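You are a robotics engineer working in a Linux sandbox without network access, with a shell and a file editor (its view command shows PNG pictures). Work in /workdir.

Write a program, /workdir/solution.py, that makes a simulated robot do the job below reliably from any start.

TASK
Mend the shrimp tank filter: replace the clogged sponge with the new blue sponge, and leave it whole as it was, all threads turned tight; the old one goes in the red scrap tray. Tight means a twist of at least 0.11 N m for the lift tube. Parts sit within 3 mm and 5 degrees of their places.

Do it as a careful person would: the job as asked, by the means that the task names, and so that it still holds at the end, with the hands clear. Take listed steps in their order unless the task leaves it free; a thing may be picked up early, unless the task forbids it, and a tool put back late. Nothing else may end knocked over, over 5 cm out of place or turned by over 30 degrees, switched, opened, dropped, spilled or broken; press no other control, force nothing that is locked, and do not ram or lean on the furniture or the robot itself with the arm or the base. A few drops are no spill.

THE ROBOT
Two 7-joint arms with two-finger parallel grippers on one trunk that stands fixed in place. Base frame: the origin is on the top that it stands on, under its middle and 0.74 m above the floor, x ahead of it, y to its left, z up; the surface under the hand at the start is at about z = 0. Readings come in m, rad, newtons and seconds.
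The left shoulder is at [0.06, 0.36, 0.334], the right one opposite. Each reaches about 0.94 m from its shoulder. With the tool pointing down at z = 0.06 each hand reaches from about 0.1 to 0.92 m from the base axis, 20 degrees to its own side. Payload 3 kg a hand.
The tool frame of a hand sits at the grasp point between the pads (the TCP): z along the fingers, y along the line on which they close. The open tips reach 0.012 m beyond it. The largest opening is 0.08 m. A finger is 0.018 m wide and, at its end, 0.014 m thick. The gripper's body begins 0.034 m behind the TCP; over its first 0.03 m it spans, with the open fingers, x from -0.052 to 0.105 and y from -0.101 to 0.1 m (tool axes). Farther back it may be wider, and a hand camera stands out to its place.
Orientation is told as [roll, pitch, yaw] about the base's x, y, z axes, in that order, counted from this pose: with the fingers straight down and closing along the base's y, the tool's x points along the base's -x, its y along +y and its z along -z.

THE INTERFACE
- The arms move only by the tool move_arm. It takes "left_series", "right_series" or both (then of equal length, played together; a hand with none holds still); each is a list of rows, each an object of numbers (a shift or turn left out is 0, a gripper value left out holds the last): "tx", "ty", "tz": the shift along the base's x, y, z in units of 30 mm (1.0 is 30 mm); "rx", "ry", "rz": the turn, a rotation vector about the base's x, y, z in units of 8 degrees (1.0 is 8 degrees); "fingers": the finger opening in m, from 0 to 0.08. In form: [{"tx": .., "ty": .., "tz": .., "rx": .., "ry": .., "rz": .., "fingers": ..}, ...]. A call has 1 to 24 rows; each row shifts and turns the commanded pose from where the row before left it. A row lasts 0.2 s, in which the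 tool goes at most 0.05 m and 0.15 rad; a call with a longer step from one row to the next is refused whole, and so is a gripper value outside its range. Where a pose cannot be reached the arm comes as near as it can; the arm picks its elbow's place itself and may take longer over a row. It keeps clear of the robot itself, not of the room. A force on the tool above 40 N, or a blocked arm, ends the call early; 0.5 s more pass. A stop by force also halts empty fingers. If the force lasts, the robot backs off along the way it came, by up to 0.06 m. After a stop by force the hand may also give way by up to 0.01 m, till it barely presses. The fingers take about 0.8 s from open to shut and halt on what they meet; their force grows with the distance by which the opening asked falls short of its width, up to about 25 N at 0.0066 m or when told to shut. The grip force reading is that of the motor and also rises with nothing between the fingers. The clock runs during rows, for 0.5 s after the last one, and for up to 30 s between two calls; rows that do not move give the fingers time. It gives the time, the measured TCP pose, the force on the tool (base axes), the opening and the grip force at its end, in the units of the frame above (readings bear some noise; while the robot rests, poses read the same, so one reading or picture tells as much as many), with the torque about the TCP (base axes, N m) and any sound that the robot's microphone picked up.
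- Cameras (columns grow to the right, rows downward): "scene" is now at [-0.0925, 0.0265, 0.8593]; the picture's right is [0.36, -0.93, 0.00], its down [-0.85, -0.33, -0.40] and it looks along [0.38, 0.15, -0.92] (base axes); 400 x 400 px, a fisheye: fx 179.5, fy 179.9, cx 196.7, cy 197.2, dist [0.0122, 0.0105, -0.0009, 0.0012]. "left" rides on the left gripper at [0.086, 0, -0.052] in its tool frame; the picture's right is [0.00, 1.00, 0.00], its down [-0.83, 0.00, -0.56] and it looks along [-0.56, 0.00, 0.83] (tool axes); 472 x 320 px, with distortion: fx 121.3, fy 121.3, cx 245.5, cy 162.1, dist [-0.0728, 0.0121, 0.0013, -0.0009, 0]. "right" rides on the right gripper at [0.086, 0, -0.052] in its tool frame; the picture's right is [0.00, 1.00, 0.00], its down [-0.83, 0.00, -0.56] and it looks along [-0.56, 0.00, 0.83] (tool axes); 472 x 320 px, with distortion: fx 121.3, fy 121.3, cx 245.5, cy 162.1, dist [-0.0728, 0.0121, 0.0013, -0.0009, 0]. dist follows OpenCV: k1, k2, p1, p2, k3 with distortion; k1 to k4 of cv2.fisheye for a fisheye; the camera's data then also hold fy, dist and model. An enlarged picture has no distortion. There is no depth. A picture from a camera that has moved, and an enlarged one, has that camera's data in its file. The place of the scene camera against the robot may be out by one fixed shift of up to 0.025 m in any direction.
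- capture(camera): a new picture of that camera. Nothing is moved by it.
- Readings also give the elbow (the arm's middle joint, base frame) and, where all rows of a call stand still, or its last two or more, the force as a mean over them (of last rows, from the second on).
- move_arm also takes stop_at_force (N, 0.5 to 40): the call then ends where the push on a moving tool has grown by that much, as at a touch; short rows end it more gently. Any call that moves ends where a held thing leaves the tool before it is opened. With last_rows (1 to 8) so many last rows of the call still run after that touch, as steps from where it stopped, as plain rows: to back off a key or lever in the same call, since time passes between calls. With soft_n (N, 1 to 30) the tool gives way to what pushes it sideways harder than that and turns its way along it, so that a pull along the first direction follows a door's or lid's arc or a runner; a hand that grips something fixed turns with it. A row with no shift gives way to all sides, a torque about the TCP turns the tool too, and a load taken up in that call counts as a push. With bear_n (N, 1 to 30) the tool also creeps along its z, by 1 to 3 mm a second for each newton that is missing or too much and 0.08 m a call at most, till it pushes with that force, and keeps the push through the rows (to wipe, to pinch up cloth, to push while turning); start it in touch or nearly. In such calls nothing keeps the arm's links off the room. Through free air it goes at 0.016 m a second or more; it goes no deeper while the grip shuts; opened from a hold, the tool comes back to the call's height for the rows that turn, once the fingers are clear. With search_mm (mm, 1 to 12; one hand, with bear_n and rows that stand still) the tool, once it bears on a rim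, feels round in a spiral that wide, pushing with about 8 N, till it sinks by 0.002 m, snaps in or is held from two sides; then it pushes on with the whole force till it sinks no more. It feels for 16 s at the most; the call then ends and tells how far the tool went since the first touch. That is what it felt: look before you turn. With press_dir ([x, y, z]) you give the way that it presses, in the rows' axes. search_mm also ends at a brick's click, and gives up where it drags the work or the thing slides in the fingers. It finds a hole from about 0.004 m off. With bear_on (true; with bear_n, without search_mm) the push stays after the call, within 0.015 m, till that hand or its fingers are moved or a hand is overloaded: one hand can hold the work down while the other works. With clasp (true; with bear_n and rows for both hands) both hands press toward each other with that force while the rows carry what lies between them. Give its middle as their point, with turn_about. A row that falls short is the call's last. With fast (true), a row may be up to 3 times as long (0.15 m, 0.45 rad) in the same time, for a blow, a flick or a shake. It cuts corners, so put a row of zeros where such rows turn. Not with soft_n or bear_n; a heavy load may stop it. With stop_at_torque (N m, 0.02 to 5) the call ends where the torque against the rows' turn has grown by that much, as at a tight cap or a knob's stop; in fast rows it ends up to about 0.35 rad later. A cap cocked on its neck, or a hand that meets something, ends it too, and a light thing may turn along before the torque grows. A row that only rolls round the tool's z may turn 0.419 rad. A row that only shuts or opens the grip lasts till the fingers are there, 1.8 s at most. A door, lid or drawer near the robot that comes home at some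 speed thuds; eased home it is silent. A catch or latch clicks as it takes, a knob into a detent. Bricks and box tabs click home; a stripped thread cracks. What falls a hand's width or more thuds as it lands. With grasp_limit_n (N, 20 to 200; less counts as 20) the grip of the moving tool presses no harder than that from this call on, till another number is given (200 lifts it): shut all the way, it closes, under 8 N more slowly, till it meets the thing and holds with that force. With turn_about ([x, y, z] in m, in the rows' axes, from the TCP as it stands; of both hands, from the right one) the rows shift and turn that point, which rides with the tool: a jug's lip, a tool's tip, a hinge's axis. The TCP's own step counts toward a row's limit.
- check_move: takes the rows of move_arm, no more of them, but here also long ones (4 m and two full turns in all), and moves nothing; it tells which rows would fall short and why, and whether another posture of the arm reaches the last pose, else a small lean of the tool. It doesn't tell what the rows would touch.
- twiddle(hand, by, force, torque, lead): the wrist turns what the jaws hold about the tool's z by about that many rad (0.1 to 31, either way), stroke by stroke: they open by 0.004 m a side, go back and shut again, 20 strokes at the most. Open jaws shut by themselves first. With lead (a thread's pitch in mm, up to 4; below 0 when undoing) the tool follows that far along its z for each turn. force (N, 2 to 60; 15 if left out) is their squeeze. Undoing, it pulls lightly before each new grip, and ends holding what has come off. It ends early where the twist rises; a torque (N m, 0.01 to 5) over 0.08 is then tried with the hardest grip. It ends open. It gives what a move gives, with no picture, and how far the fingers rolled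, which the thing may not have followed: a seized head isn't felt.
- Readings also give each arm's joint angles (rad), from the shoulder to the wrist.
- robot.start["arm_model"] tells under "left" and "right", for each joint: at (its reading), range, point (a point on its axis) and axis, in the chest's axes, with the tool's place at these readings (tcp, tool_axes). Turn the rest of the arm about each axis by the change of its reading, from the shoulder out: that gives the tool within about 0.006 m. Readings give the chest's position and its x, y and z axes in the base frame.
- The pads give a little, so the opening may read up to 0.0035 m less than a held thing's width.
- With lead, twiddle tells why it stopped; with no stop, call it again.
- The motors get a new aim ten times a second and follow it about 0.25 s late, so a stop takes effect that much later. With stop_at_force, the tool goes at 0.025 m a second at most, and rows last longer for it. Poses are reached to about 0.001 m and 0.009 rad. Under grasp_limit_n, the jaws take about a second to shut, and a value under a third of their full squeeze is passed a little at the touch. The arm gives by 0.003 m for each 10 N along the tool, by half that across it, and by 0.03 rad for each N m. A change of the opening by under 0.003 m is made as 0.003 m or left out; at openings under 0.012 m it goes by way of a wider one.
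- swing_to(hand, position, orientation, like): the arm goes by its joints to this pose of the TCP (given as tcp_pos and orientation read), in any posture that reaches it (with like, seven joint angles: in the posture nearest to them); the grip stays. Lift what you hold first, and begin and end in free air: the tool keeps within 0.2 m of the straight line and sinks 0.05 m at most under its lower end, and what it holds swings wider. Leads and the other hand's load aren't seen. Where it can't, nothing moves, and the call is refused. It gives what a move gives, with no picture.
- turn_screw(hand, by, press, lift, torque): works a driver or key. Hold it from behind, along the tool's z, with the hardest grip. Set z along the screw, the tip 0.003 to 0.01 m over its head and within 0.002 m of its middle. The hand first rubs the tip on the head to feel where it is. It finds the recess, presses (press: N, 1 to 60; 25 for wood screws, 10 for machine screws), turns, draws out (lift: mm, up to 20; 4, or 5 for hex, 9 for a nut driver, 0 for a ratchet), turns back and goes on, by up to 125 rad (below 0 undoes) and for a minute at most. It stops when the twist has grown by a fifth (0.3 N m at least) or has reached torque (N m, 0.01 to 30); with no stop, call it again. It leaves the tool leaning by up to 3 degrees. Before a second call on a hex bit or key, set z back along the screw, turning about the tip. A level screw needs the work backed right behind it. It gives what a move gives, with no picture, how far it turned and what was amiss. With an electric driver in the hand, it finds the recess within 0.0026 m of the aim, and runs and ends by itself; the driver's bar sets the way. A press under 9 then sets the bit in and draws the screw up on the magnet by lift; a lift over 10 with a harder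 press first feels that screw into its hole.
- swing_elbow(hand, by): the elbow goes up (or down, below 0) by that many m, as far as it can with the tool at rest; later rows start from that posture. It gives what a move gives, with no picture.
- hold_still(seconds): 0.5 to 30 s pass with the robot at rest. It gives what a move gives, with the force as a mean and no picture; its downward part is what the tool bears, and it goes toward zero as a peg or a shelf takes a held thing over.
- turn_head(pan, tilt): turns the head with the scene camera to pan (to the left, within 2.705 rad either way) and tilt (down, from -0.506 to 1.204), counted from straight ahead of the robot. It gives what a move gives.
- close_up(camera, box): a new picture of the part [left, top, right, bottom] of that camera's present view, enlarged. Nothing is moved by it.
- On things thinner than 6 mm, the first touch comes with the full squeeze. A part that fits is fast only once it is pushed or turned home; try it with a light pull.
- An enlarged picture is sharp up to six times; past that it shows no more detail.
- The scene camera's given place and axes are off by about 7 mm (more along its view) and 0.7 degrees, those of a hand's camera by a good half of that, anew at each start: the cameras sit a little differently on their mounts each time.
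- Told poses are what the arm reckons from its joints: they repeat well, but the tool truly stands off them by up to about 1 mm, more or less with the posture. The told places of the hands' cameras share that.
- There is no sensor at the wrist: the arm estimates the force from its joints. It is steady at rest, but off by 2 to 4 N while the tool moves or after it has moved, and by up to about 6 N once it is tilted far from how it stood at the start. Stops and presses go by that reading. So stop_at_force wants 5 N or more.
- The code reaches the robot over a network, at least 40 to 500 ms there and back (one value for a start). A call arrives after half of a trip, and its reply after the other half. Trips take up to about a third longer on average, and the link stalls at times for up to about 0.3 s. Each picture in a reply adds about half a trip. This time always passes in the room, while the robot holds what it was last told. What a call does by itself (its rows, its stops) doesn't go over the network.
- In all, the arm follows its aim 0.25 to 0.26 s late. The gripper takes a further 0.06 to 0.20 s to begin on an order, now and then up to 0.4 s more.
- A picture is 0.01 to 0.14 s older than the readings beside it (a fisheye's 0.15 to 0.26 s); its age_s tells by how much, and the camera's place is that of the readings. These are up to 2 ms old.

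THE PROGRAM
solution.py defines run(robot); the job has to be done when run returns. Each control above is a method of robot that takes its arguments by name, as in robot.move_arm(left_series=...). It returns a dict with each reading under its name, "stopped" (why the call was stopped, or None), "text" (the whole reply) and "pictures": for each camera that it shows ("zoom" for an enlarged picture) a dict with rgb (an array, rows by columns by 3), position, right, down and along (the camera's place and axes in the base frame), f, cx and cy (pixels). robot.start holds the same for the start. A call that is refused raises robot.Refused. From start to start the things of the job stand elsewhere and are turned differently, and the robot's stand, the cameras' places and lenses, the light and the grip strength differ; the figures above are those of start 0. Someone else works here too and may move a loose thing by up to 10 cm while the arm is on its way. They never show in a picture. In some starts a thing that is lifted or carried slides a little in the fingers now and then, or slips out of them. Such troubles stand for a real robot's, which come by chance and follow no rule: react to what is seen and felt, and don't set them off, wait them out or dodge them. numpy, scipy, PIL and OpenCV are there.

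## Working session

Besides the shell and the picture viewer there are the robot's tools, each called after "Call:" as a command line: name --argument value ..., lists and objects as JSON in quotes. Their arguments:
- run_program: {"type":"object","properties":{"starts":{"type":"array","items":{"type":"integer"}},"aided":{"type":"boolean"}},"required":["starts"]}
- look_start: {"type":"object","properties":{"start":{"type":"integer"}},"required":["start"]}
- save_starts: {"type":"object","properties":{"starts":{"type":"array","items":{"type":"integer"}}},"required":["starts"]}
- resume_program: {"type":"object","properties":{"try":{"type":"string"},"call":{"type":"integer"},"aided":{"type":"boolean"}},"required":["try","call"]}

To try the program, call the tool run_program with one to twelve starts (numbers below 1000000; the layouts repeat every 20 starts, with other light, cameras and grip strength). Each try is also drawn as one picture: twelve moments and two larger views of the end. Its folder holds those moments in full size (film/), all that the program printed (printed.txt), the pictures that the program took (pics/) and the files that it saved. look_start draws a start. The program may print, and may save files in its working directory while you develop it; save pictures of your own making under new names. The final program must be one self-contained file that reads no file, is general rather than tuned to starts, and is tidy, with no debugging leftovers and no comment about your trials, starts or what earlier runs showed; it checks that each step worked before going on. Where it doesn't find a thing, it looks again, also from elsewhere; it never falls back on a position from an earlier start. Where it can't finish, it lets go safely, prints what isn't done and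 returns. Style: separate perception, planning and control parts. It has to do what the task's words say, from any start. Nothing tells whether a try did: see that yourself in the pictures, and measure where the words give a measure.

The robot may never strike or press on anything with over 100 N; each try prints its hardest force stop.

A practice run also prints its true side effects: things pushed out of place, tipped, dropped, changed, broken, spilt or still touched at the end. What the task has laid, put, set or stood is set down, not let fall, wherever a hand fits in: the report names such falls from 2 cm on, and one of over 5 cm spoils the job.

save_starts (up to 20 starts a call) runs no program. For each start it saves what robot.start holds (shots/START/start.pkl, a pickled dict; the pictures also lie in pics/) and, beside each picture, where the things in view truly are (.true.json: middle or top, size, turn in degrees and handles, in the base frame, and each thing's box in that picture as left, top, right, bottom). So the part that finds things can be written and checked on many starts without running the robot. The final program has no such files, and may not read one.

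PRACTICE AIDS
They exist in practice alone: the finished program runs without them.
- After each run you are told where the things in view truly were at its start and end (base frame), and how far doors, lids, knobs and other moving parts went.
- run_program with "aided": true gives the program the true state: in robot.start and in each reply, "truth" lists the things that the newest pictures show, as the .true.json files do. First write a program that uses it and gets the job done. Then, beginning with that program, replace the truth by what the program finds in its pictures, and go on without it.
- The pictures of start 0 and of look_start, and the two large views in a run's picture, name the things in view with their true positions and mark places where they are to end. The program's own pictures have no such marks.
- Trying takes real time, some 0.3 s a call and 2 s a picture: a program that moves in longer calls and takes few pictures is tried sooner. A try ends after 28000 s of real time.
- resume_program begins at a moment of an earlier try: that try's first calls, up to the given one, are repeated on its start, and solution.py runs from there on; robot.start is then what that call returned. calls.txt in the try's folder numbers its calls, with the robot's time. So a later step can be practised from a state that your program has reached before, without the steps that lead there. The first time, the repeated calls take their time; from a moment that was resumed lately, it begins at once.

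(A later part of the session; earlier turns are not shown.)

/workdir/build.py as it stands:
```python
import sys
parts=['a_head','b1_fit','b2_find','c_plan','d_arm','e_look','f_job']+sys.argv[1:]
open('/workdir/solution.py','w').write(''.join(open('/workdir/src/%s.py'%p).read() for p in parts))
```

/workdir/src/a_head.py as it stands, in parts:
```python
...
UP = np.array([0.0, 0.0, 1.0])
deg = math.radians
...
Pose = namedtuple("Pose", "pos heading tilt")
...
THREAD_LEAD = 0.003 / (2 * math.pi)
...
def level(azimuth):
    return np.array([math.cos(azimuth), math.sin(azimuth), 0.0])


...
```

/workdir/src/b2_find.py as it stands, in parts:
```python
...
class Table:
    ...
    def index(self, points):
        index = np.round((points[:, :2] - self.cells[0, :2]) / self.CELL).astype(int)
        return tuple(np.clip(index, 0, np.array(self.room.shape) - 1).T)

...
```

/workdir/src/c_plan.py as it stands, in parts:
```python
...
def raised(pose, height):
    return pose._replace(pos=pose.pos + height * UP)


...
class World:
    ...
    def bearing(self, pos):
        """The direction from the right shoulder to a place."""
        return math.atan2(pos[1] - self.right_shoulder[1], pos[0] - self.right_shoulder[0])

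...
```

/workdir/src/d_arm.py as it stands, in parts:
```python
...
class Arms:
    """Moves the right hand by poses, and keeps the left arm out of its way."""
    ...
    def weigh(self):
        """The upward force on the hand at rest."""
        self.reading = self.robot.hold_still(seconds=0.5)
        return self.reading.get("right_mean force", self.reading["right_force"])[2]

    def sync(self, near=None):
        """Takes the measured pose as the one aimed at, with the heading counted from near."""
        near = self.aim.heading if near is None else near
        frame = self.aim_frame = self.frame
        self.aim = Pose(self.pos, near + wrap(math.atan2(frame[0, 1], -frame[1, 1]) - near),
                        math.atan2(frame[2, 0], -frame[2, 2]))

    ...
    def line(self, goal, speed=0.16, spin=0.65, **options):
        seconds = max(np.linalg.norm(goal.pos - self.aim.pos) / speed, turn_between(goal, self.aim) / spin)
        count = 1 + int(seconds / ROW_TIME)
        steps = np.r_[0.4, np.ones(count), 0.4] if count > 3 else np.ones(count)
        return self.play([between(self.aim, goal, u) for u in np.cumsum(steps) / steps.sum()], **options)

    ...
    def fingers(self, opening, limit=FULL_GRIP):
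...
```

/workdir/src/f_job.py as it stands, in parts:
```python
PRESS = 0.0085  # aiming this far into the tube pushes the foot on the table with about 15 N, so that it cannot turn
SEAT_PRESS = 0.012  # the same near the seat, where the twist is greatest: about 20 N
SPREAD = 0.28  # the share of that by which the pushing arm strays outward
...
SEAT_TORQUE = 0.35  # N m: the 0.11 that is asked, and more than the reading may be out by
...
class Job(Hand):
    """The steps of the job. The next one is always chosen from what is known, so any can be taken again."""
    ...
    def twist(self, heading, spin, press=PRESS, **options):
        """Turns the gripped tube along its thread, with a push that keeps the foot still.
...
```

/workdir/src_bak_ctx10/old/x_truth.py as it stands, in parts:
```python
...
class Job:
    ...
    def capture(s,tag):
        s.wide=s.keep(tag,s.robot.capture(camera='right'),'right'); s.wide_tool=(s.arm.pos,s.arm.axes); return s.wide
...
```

Call:
resume_program --try "067_start135" --call 579 --aided true

```text
start 135: the program ran to its end; ended at 730 s after 17 calls; force stops 0; side effects: filter tube is still touched; picture: runs/072_start135/film.png
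truly, at the start (base frame, m): sponge filter foot middle [0.371, 0.3, 0.068], turned -90.0 degrees; filter stone basket middle [0.371, 0.3, 0.032], turned -90.0 degrees; blue sponge middle [0.233, 0.159, 0.018], turned 28.0 degrees; white sponge middle [0.371, 0.3, 0.093], turned -90.0 degrees; filter top plate middle [0.371, 0.3, 0.114], turned -90.0 degrees; lift tube middle [0.371, 0.3, 0.157], turned -90.0 degrees; clogged sponge middle [0.371, 0.3, 0.062], turned -90.0 degrees; filter scrap top [0.516, 0.166, 0.004], turned -26.0 degrees; sponge filter leaflet middle [0.475, 0.505, 0.133], turned -46.0 degrees; red scrap tray middle [0.516, 0.166, 0.015], turned -26.0 degrees
truly, at the end (base frame, m): sponge filter foot middle [0.365, 0.299, 0.068], turned -98.0 degrees; filter stone basket middle [0.365, 0.3, 0.032], turned -98.0 degrees; blue sponge middle [0.365, 0.3, 0.062], turned 140.0 degrees; white sponge middle [0.365, 0.3, 0.092], turned -105.0 degrees; filter top plate middle [0.365, 0.299, 0.113], turned -92.0 degrees; lift tube middle [0.365, 0.299, 0.156], turned -80.0 degrees; clogged sponge middle [0.53, 0.158, 0.022], turned 3.0 degrees; filter scrap top [0.516, 0.166, 0.004], turned -26.0 degrees; sponge filter leaflet middle [0.475, 0.505, 0.133], turned -46.0 degrees; red scrap tray middle [0.516, 0.166, 0.015], turned -26.0 degrees
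TEST phase 21 | free -10: foot -10 thread +0 | pressed -20: foot +0 thread -3 | pressed -20: foot +0 thread +0
```

Call:
resume_program --try "067_start136" --call 649 --aided true

```text
start 136: the program ran to its end; ended at 758 s after 17 calls; force stops 0; side effects: filter tube is still touched; picture: runs/073_start136/film.png
truly, at the start (base frame, m): sponge filter foot middle [0.196, 0.266, 0.068], turned -75.0 degrees; filter stone basket middle [0.196, 0.266, 0.032], turned -75.0 degrees; blue sponge middle [0.258, 0.12, 0.018], turned 140.0 degrees; white sponge middle [0.196, 0.266, 0.093], turned -75.0 degrees; filter top plate middle [0.196, 0.266, 0.114], turned -75.0 degrees; lift tube middle [0.196, 0.266, 0.157], turned -75.0 degrees; clogged sponge middle [0.196, 0.266, 0.062], turned -75.0 degrees; filter scrap top [0.435, 0.015, 0.004], turned -28.0 degrees; sponge filter leaflet middle [0.371, 0.442, 0.133], turned -50.0 degrees; red scrap tray middle [0.435, 0.015, 0.015], turned -28.0 degrees
truly, at the end (base frame, m): sponge filter foot middle [0.192, 0.261, 0.068], turned -78.0 degrees; filter stone basket middle [0.192, 0.261, 0.032], turned -78.0 degrees; blue sponge middle [0.192, 0.262, 0.062], turned 126.0 degrees; white sponge middle [0.192, 0.262, 0.093], turned -69.0 degrees; filter top plate middle [0.192, 0.261, 0.113], turned -57.0 degrees; lift tube middle [0.192, 0.261, 0.156], turned -32.0 degrees; clogged sponge middle [0.452, 0.007, 0.022], turned -64.0 degrees; filter scrap top [0.435, 0.015, 0.004], turned -28.0 degrees; sponge filter leaflet middle [0.371, 0.442, 0.133], turned -50.0 degrees; red scrap tray middle [0.435, 0.015, 0.015], turned -28.0 degrees
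TEST phase 48 | free -10: foot -9 thread -1 | pressed -20: foot +0 thread -1 | pressed -20: foot +0 thread +0
```

Call:
resume_program --try "067_start125" --call 463 --aided true

```text
start 125: the program ran to its end; ended at 564 s after 17 calls; force stops 0; side effects: filter tube is still touched; picture: runs/074_start125/film.png
truly, at the start (base frame, m): sponge filter foot middle [0.2, 0.238, 0.068], turned -34.0 degrees; filter stone basket middle [0.2, 0.238, 0.032], turned -34.0 degrees; blue sponge middle [0.178, 0.043, 0.018], turned -34.0 degrees; white sponge middle [0.2, 0.238, 0.093], turned -34.0 degrees; filter top plate middle [0.2, 0.238, 0.114], turned -34.0 degrees; lift tube middle [0.2, 0.238, 0.157], turned -34.0 degrees; clogged sponge middle [0.2, 0.238, 0.062], turned -34.0 degrees; filter scrap top [0.44, -0.03, 0.004], turned -46.0 degrees; sponge filter leaflet middle [0.34, 0.402, 0.133], turned -36.0 degrees; red scrap tray middle [0.44, -0.03, 0.015], turned -46.0 degrees
truly, at the end (base frame, m): sponge filter foot middle [0.194, 0.234, 0.068], turned -40.0 degrees; filter stone basket middle [0.194, 0.234, 0.032], turned -40.0 degrees; blue sponge middle [0.194, 0.235, 0.062], turned -28.0 degrees; white sponge middle [0.195, 0.233, 0.092], turned -51.0 degrees; filter top plate middle [0.194, 0.233, 0.113], turned -40.0 degrees; lift tube middle [0.194, 0.234, 0.156], turned 0.0 degrees; clogged sponge middle [0.424, -0.013, 0.022], turned -49.0 degrees; filter scrap top [0.439, -0.029, 0.004], turned -46.0 degrees; sponge filter leaflet middle [0.34, 0.402, 0.133], turned -36.0 degrees; red scrap tray middle [0.439, -0.029, 0.015], turned -46.0 degrees
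TEST phase 41 | free -10: foot -9 thread -1 | pressed -20: foot +0 thread +0 | pressed -20: foot +0 thread +0
```

Call:
resume_program --try "067_start134" --call 476 --aided true

```text
start 134: the program ran to its end; ended at 567 s after 17 calls; force stops 0; side effects: filter tube is still touched; picture: runs/075_start134/film.png
truly, at the start (base frame, m): sponge filter foot middle [0.145, 0.167, 0.068], turned -63.0 degrees; filter stone basket middle [0.145, 0.167, 0.032], turned -63.0 degrees; blue sponge middle [0.398, 0.133, 0.018], turned -95.0 degrees; white sponge middle [0.145, 0.167, 0.093], turned -63.0 degrees; filter top plate middle [0.145, 0.167, 0.114], turned -63.0 degrees; lift tube middle [0.145, 0.167, 0.157], turned -63.0 degrees; clogged sponge middle [0.145, 0.167, 0.062], turned -63.0 degrees; filter scrap top [0.438, -0.059, 0.004], turned -48.0 degrees; sponge filter leaflet middle [0.434, 0.411, 0.133], turned -44.0 degrees; red scrap tray middle [0.438, -0.059, 0.015], turned -48.0 degrees
truly, at the end (base frame, m): sponge filter foot middle [0.149, 0.161, 0.068], turned -80.0 degrees; filter stone basket middle [0.149, 0.16, 0.032], turned -79.0 degrees; blue sponge middle [0.149, 0.161, 0.062], turned -89.0 degrees; white sponge middle [0.149, 0.161, 0.092], turned -39.0 degrees; filter top plate middle [0.15, 0.16, 0.113], turned -76.0 degrees; lift tube middle [0.149, 0.161, 0.156], turned -44.0 degrees; clogged sponge middle [0.438, -0.059, 0.022], turned -85.0 degrees; filter scrap top [0.437, -0.058, 0.004], turned -48.0 degrees; sponge filter leaflet middle [0.434, 0.411, 0.133], turned -44.0 degrees; red scrap tray middle [0.437, -0.058, 0.015], turned -48.0 degrees
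TEST phase 37 | free -10: foot -9 thread -1 | pressed -20: foot +0 thread +0 | pressed -20: foot -2 thread +0
```

Call:
resume_program --try "067_start130" --call 474 --aided true

```text
start 130: the program ran to its end; ended at 657 s after 17 calls; force stops 0; side effects: filter tube is still touched; picture: runs/076_start130/film.png
truly, at the start (base frame, m): sponge filter foot middle [0.291, 0.142, 0.068], turned -5.0 degrees; filter stone basket middle [0.291, 0.142, 0.032], turned -5.0 degrees; blue sponge middle [0.441, 0.052, 0.018], turned 44.0 degrees; white sponge middle [0.291, 0.142, 0.093], turned -5.0 degrees; filter top plate middle [0.291, 0.142, 0.114], turned -5.0 degrees; lift tube middle [0.291, 0.142, 0.157], turned -5.0 degrees; clogged sponge middle [0.291, 0.142, 0.062], turned -5.0 degrees; filter scrap top [0.422, -0.125, 0.004], turned -73.0 degrees; sponge filter leaflet middle [0.409, 0.404, 0.133], turned -55.0 degrees; red scrap tray middle [0.422, -0.125, 0.015], turned -73.0 degrees
truly, at the end (base frame, m): sponge filter foot middle [0.286, 0.137, 0.068], turned -15.0 degrees; filter stone basket middle [0.286, 0.137, 0.032], turned -14.0 degrees; blue sponge middle [0.287, 0.138, 0.062], turned -20.0 degrees; white sponge middle [0.287, 0.138, 0.092], turned -20.0 degrees; filter top plate middle [0.287, 0.138, 0.113], turned 59.0 degrees; lift tube middle [0.286, 0.137, 0.156], turned 36.0 degrees; clogged sponge middle [0.413, -0.104, 0.022], turned -41.0 degrees; filter scrap top [0.421, -0.125, 0.004], turned -73.0 degrees; sponge filter leaflet middle [0.409, 0.404, 0.133], turned -55.0 degrees; red scrap tray middle [0.421, -0.125, 0.015], turned -73.0 degrees
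TEST phase 51 | free -10: foot -8 thread -1 | pressed -20: foot +0 thread +0 | pressed -20: foot -1 thread +1
```

Call:
resume_program --try "067_start133" --call 479 --aided true

```text
start 133: the program ran to its end; ended at 644 s after 17 calls; force stops 0; side effects: filter tube is still touched; picture: runs/077_start133/film.png
truly, at the start (base frame, m): sponge filter foot middle [0.125, 0.144, 0.068], turned -25.0 degrees; filter stone basket middle [0.125, 0.144, 0.032], turned -25.0 degrees; blue sponge middle [0.179, -0.027, 0.018], turned -87.0 degrees; white sponge middle [0.125, 0.144, 0.093], turned -25.0 degrees; filter top plate middle [0.125, 0.144, 0.114], turned -25.0 degrees; lift tube middle [0.125, 0.144, 0.157], turned -25.0 degrees; clogged sponge middle [0.125, 0.144, 0.062], turned -25.0 degrees; filter scrap top [0.41, 0.026, 0.004], turned 141.0 degrees; sponge filter leaflet middle [0.404, 0.312, 0.133], turned -46.0 degrees; red scrap tray middle [0.41, 0.026, 0.015], turned 141.0 degrees
truly, at the end (base frame, m): sponge filter foot middle [0.126, 0.137, 0.068], turned -30.0 degrees; filter stone basket middle [0.126, 0.136, 0.032], turned -30.0 degrees; blue sponge middle [0.126, 0.137, 0.062], turned -157.0 degrees; white sponge middle [0.126, 0.137, 0.092], turned -22.0 degrees; filter top plate middle [0.127, 0.138, 0.113], turned -33.0 degrees; lift tube middle [0.126, 0.137, 0.156], turned -9.0 degrees; clogged sponge middle [0.392, 0.04, 0.022], turned -29.0 degrees; filter scrap top [0.41, 0.026, 0.004], turned 141.0 degrees; sponge filter leaflet middle [0.404, 0.312, 0.133], turned -46.0 degrees; red scrap tray middle [0.41, 0.026, 0.015], turned 141.0 degrees
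TEST phase 23 | free -10: foot -8 thread -2 | pressed -20: foot -1 thread +0 | pressed -20: foot +0 thread +0
```

```bash
cd /workdir && python3 build.py && cmp solution.py solution_067.py && echo "final restored"
```

```text
final restored
```

Call:
run_program --starts '[120,121,123,124,126,129,131,132,137,138]'

```text
start 120: the program ran to its end; ended at 639 s after 494 calls; force stops 0; side effects: none; picture: runs/078_start120/film.png
truly, at the start (base frame, m): sponge filter foot middle [0.201, 0.237, 0.068], turned 25.0 degrees; filter stone basket middle [0.201, 0.237, 0.032], turned 25.0 degrees; blue sponge middle [0.133, 0.1, 0.018], turned 23.0 degrees; white sponge middle [0.201, 0.237, 0.093], turned 25.0 degrees; filter top plate middle [0.201, 0.237, 0.114], turned 25.0 degrees; lift tube middle [0.201, 0.237, 0.157], turned 25.0 degrees; clogged sponge middle [0.201, 0.237, 0.062], turned 25.0 degrees; filter scrap top [0.315, 0.014, 0.004], turned -9.0 degrees; sponge filter leaflet middle [0.329, 0.453, 0.133], turned -43.0 degrees; red scrap tray middle [0.315, 0.014, 0.015], turned -9.0 degrees
truly, at the end (base frame, m): sponge filter foot middle [0.197, 0.234, 0.068], turned 29.0 degrees; filter stone basket middle [0.197, 0.234, 0.032], turned 29.0 degrees; blue sponge middle [0.197, 0.234, 0.062], turned 26.0 degrees; white sponge middle [0.197, 0.234, 0.093], turned 48.0 degrees; filter top plate middle [0.197, 0.234, 0.114], turned 28.0 degrees; lift tube middle [0.197, 0.234, 0.157], turned 42.0 degrees; clogged sponge middle [0.315, 0.014, 0.022], turned -172.0 degrees; filter scrap top [0.315, 0.013, 0.004], turned -9.0 degrees; red scrap tray middle [0.315, 0.013, 0.015], turned -9.0 degrees; sponge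 filter leaflet middle [0.329, 0.453, 0.133], turned -43.0 degrees
Setback: something has been moved.
The filter is mended and the clogged sponge is in the scrap tray.

start 121: the program ran to its end; ended at 680 s after 480 calls; force stops 0; side effects: none; picture: runs/078_start121/film.png
truly, at the start (base frame, m): sponge filter foot middle [0.251, 0.137, 0.068], turned -27.0 degrees; filter stone basket middle [0.251, 0.137, 0.032], turned -27.0 degrees; blue sponge middle [0.431, 0.164, 0.018], turned 122.0 degrees; white sponge middle [0.251, 0.137, 0.093], turned -27.0 degrees; filter top plate middle [0.251, 0.137, 0.114], turned -27.0 degrees; lift tube middle [0.251, 0.137, 0.157], turned -27.0 degrees; clogged sponge middle [0.251, 0.137, 0.062], turned -27.0 degrees; filter scrap top [0.411, -0.089, 0.004], turned -163.0 degrees; sponge filter leaflet middle [0.489, 0.331, 0.133], turned -47.0 degrees; red scrap tray middle [0.411, -0.089, 0.015], turned -163.0 degrees
truly, at the end (base frame, m): sponge filter foot middle [0.252, 0.135, 0.068], turned -24.0 degrees; filter stone basket middle [0.252, 0.135, 0.032], turned -24.0 degrees; blue sponge middle [0.251, 0.135, 0.062], turned 174.0 degrees; white sponge middle [0.251, 0.135, 0.093], turned -27.0 degrees; filter top plate middle [0.252, 0.134, 0.114], turned 67.0 degrees; lift tube middle [0.252, 0.135, 0.157], turned 27.0 degrees; clogged sponge middle [0.408, -0.09, 0.022], turned -61.0 degrees; filter scrap top [0.41, -0.089, 0.004], turned -163.0 degrees; sponge filter leaflet middle [0.489, 0.331, 0.133], turned -47.0 degrees; red scrap tray middle [0.41, -0.089, 0.015], turned -163.0 degrees
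The filter is mended and the clogged sponge is in the scrap tray.

start 123: the program ran to its end; ended at 543 s after 476 calls; force stops 0; side effects: none; picture: runs/078_start123/film.png
truly, at the start (base frame, m): sponge filter foot middle [0.347, 0.3, 0.068], turned -76.0 degrees; filter stone basket middle [0.347, 0.3, 0.032], turned -76.0 degrees; blue sponge middle [0.194, 0.241, 0.018], turned -136.0 degrees; white sponge middle [0.347, 0.3, 0.093], turned -76.0 degrees; filter top plate middle [0.347, 0.3, 0.114], turned -76.0 degrees; lift tube middle [0.347, 0.3, 0.157], turned -76.0 degrees; clogged sponge middle [0.347, 0.3, 0.062], turned -76.0 degrees; filter scrap top [0.364, 0.056, 0.004], turned 11.0 degrees; sponge filter leaflet middle [0.441, 0.497, 0.133], turned -45.0 degrees; red scrap tray middle [0.364, 0.056, 0.015], turned 11.0 degrees
truly, at the end (base frame, m): sponge filter foot middle [0.344, 0.297, 0.068], turned -75.0 degrees; filter stone basket middle [0.344, 0.297, 0.032], turned -75.0 degrees; blue sponge middle [0.344, 0.297, 0.062], turned -121.0 degrees; white sponge middle [0.344, 0.297, 0.093], turned -78.0 degrees; filter top plate middle [0.344, 0.297, 0.114], turned -82.0 degrees; lift tube middle [0.344, 0.297, 0.157], turned -25.0 degrees; clogged sponge middle [0.363, 0.057, 0.022], turned -110.0 degrees; filter scrap top [0.364, 0.056, 0.004], turned 11.0 degrees; red scrap tray middle [0.364, 0.056, 0.015], turned 11.0 degrees
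The filter is mended and the clogged sponge is in the scrap tray.

start 124: the program ran to its end; ended at 647 s after 479 calls; force stops 0; side effects: none; picture: runs/078_start124/film.png
truly, at the start (base frame, m): sponge filter foot middle [0.293, 0.216, 0.068], turned -38.0 degrees; filter stone basket middle [0.293, 0.216, 0.032], turned -38.0 degrees; blue sponge middle [0.533, 0.074, 0.018], turned -41.0 degrees; white sponge middle [0.293, 0.216, 0.093], turned -38.0 degrees; filter top plate middle [0.293, 0.216, 0.114], turned -38.0 degrees; lift tube middle [0.293, 0.216, 0.157], turned -38.0 degrees; clogged sponge middle [0.293, 0.216, 0.062], turned -38.0 degrees; filter scrap top [0.6, -0.061, 0.004], turned -61.0 degrees; sponge filter leaflet middle [0.52, 0.353, 0.133], turned -42.0 degrees; red scrap tray middle [0.6, -0.061, 0.015], turned -61.0 degrees
truly, at the end (base frame, m): sponge filter foot middle [0.289, 0.211, 0.068], turned -33.0 degrees; filter stone basket middle [0.289, 0.211, 0.032], turned -33.0 degrees; blue sponge middle [0.288, 0.211, 0.062], turned 157.0 degrees; white sponge middle [0.289, 0.211, 0.093], turned -27.0 degrees; filter top plate middle [0.29, 0.211, 0.114], turned -34.0 degrees; lift tube middle [0.289, 0.212, 0.157], turned 17.0 degrees; clogged sponge middle [0.597, -0.062, 0.022], turned -51.0 degrees; filter scrap top [0.601, -0.062, 0.004], turned -61.0 degrees; sponge filter leaflet middle [0.52, 0.353, 0.133], turned -42.0 degrees; red scrap tray middle [0.601, -0.062, 0.015], turned -61.0 degrees
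The filter is mended and the clogged sponge is in the scrap tray.

start 126: the program ran to its end; ended at 557 s after 476 calls; force stops 0; side effects: none; picture: runs/078_start126/film.png
truly, at the start (base frame, m): sponge filter foot middle [0.17, 0.21, 0.068], turned 22.0 degrees; filter stone basket middle [0.17, 0.21, 0.032], turned 22.0 degrees; blue sponge middle [0.266, 0.066, 0.018], turned 84.0 degrees; white sponge middle [0.17, 0.21, 0.093], turned 22.0 degrees; filter top plate middle [0.17, 0.21, 0.114], turned 22.0 degrees; lift tube middle [0.17, 0.21, 0.157], turned 22.0 degrees; clogged sponge middle [0.17, 0.21, 0.062], turned 22.0 degrees; filter scrap top [0.41, -0.043, 0.004], turned -46.0 degrees; sponge filter leaflet middle [0.262, 0.446, 0.133], turned -56.0 degrees; red scrap tray middle [0.41, -0.043, 0.015], turned -46.0 degrees
truly, at the end (base frame, m): sponge filter foot middle [0.167, 0.205, 0.068], turned 26.0 degrees; filter stone basket middle [0.167, 0.205, 0.032], turned 26.0 degrees; blue sponge middle [0.167, 0.205, 0.062], turned 96.0 degrees; white sponge middle [0.167, 0.205, 0.093], turned 29.0 degrees; filter top plate middle [0.168, 0.205, 0.114], turned 15.0 degrees; lift tube middle [0.167, 0.205, 0.157], turned 78.0 degrees; clogged sponge middle [0.409, -0.045, 0.022], turned 12.0 degrees; filter scrap top [0.41, -0.043, 0.004], turned -46.0 degrees; red scrap tray middle [0.41, -0.043, 0.015], turned -46.0 degrees
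The filter is mended and the clogged sponge is in the scrap tray.

start 129: the program ran to its end; ended at 624 s after 474 calls; force stops 0; side effects: none; picture: runs/078_start129/film.png
truly, at the start (base frame, m): sponge filter foot middle [0.262, 0.288, 0.068], turned -70.0 degrees; filter stone basket middle [0.262, 0.288, 0.032], turned -70.0 degrees; blue sponge middle [0.344, 0.126, 0.018], turned 167.0 degrees; white sponge middle [0.262, 0.288, 0.093], turned -70.0 degrees; filter top plate middle [0.262, 0.288, 0.114], turned -70.0 degrees; lift tube middle [0.262, 0.288, 0.157], turned -70.0 degrees; clogged sponge middle [0.262, 0.288, 0.062], turned -70.0 degrees; filter scrap top [0.374, -0.089, 0.004], turned 54.0 degrees; sponge filter leaflet middle [0.437, 0.411, 0.133], turned -50.0 degrees; water test box middle [0.177, 0.757, 0.05], turned -50.0 degrees; red scrap tray middle [0.374, -0.089, 0.015], turned 54.0 degrees
truly, at the end (base frame, m): sponge filter foot middle [0.259, 0.279, 0.068], turned -70.0 degrees; filter stone basket middle [0.259, 0.279, 0.032], turned -70.0 degrees; blue sponge middle [0.259, 0.279, 0.062], turned 176.0 degrees; white sponge middle [0.259, 0.279, 0.093], turned -71.0 degrees; filter top plate middle [0.26, 0.279, 0.114], turned -49.0 degrees; lift tube middle [0.259, 0.279, 0.157], turned -22.0 degrees; clogged sponge middle [0.372, -0.089, 0.022], turned -82.0 degrees; filter scrap top [0.374, -0.089, 0.004], turned 54.0 degrees; sponge filter leaflet middle [0.437, 0.411, 0.133], turned -50.0 degrees; red scrap tray middle [0.374, -0.089, 0.015], turned 54.0 degrees
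The filter is mended and the clogged sponge is in the scrap tray.

start 131: the program ran to its end; ended at 629 s after 552 calls; force stops 0; side effects: none; picture: runs/078_start131/film.png
truly, at the start (base frame, m): sponge filter foot middle [0.251, 0.334, 0.068], turned -82.0 degrees; filter stone basket middle [0.251, 0.334, 0.032], turned -82.0 degrees; blue sponge middle [0.413, 0.115, 0.018], turned -44.0 degrees; white sponge middle [0.251, 0.334, 0.093], turned -82.0 degrees; filter top plate middle [0.251, 0.334, 0.114], turned -82.0 degrees; lift tube middle [0.251, 0.334, 0.157], turned -82.0 degrees; clogged sponge middle [0.251, 0.334, 0.062], turned -82.0 degrees; filter scrap top [0.392, -0.063, 0.004], turned 8.0 degrees; sponge filter leaflet middle [0.466, 0.429, 0.133], turned -49.0 degrees; red scrap tray middle [0.392, -0.063, 0.015], turned 8.0 degrees
truly, at the end (base frame, m): sponge filter foot middle [0.247, 0.33, 0.068], turned -81.0 degrees; filter stone basket middle [0.247, 0.329, 0.032], turned -81.0 degrees; blue sponge middle [0.247, 0.33, 0.062], turned 180.0 degrees; white sponge middle [0.247, 0.33, 0.093], turned -90.0 degrees; filter top plate middle [0.246, 0.33, 0.114], turned -82.0 degrees; lift tube middle [0.247, 0.33, 0.157], turned 102.0 degrees; clogged sponge middle [0.389, -0.061, 0.022], turned -121.0 degrees; filter scrap top [0.392, -0.063, 0.004], turned 8.0 degrees; red scrap tray middle [0.392, -0.063, 0.015], turned 8.0 degrees; sponge filter leaflet middle [0.466, 0.429, 0.133], turned -49.0 degrees
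Setback: the lift tube has slipped from the hand.
The filter is mended and the clogged sponge is in the scrap tray.

start 132: the program ran to its end; ended at 578 s after 513 calls; force stops 0; side effects: none; picture: runs/078_start132/film.png
truly, at the start (base frame, m): sponge filter foot middle [0.339, 0.285, 0.068], turned -52.0 degrees; filter stone basket middle [0.339, 0.285, 0.032], turned -52.0 degrees; blue sponge middle [0.33, 0.056, 0.018], turned -66.0 degrees; white sponge middle [0.339, 0.285, 0.093], turned -52.0 degrees; filter top plate middle [0.339, 0.285, 0.114], turned -52.0 degrees; lift tube middle [0.339, 0.285, 0.157], turned -52.0 degrees; clogged sponge middle [0.339, 0.285, 0.062], turned -52.0 degrees; filter scrap top [0.556, 0.073, 0.004], turned -36.0 degrees; red scrap tray middle [0.556, 0.073, 0.015], turned -36.0 degrees; sponge filter leaflet middle [0.526, 0.391, 0.133], turned -46.0 degrees
truly, at the end (base frame, m): sponge filter foot middle [0.328, 0.279, 0.068], turned 116.0 degrees; filter stone basket middle [0.328, 0.279, 0.032], turned 114.0 degrees; blue sponge middle [0.328, 0.28, 0.062], turned 59.0 degrees; white sponge middle [0.328, 0.279, 0.093], turned -147.0 degrees; filter top plate middle [0.328, 0.279, 0.114], turned 119.0 degrees; lift tube middle [0.328, 0.279, 0.157], turned 160.0 degrees; clogged sponge middle [0.543, 0.065, 0.022], turned 157.0 degrees; filter scrap top [0.556, 0.073, 0.004], turned -36.0 degrees; red scrap tray middle [0.556, 0.073, 0.015], turned -36.0 degrees; sponge filter leaflet middle [0.526, 0.391, 0.133], turned -46.0 degrees
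Setback: the lift tube has slipped from the hand.
Setback: the white sponge has slipped from the hand.
The filter is mended and the clogged sponge is in the scrap tray.

start 137: the program ran to its end; ended at 718 s after 504 calls; force stops 0; side effects: none; picture: runs/078_start137/film.png
truly, at the start (base frame, m): sponge filter foot middle [0.272, 0.189, 0.068], turned 13.0 degrees; filter stone basket middle [0.272, 0.189, 0.032], turned 13.0 degrees; blue sponge middle [0.327, -0.006, 0.018], turned 128.0 degrees; white sponge middle [0.272, 0.189, 0.093], turned 13.0 degrees; filter top plate middle [0.272, 0.189, 0.114], turned 13.0 degrees; lift tube middle [0.272, 0.189, 0.157], turned 13.0 degrees; clogged sponge middle [0.272, 0.189, 0.062], turned 13.0 degrees; filter scrap top [0.541, 0.192, 0.004], turned 40.0 degrees; sponge filter leaflet middle [0.393, 0.463, 0.133], turned -44.0 degrees; red scrap tray middle [0.541, 0.192, 0.015], turned 40.0 degrees
truly, at the end (base frame, m): sponge filter foot middle [0.275, 0.185, 0.068], turned 11.0 degrees; filter stone basket middle [0.274, 0.185, 0.032], turned 11.0 degrees; blue sponge middle [0.275, 0.186, 0.062], turned -172.0 degrees; white sponge middle [0.275, 0.185, 0.093], turned 16.0 degrees; filter top plate middle [0.275, 0.185, 0.114], turned 14.0 degrees; lift tube middle [0.275, 0.185, 0.157], turned 57.0 degrees; clogged sponge middle [0.538, 0.193, 0.022], turned -24.0 degrees; filter scrap top [0.541, 0.192, 0.004], turned 40.0 degrees; red scrap tray middle [0.541, 0.192, 0.015], turned 40.0 degrees; sponge filter leaflet middle [0.393, 0.463, 0.133], turned -44.0 degrees
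The filter is mended and the clogged sponge is in the scrap tray.

start 138: the program ran to its end; ended at 714 s after 535 calls; force stops 0; side effects: none; picture: runs/078_start138/film.png
truly, at the start (base frame, m): sponge filter foot middle [0.228, 0.222, 0.068], turned -20.0 degrees; filter stone basket middle [0.228, 0.222, 0.032], turned -20.0 degrees; blue sponge middle [0.419, 0.076, 0.018], turned 13.0 degrees; white sponge middle [0.228, 0.222, 0.093], turned -20.0 degrees; filter top plate middle [0.228, 0.222, 0.114], turned -20.0 degrees; lift tube middle [0.228, 0.222, 0.157], turned -20.0 degrees; clogged sponge middle [0.228, 0.222, 0.062], turned -20.0 degrees; filter scrap top [0.452, -0.106, 0.004], turned -30.0 degrees; sponge filter leaflet middle [0.476, 0.36, 0.133], turned -41.0 degrees; red scrap tray middle [0.452, -0.106, 0.015], turned -30.0 degrees
truly, at the end (base frame, m): sponge filter foot middle [0.223, 0.216, 0.068], turned -18.0 degrees; filter stone basket middle [0.223, 0.217, 0.032], turned -18.0 degrees; blue sponge middle [0.223, 0.217, 0.062], turned -41.0 degrees; white sponge middle [0.222, 0.216, 0.093], turned -113.0 degrees; filter top plate middle [0.223, 0.216, 0.114], turned -20.0 degrees; lift tube middle [0.223, 0.216, 0.157], turned 35.0 degrees; clogged sponge middle [0.45, -0.106, 0.022], turned 78.0 degrees; filter scrap top [0.452, -0.106, 0.004], turned -30.0 degrees; sponge filter leaflet middle [0.476, 0.36, 0.133], turned -41.0 degrees; red scrap tray middle [0.452, -0.106, 0.015], turned -30.0 degrees
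Setback: the white sponge has slipped from the hand.
Setback: the white sponge has slipped from the hand.
The filter is mended and the clogged sponge is in the scrap tray.
```

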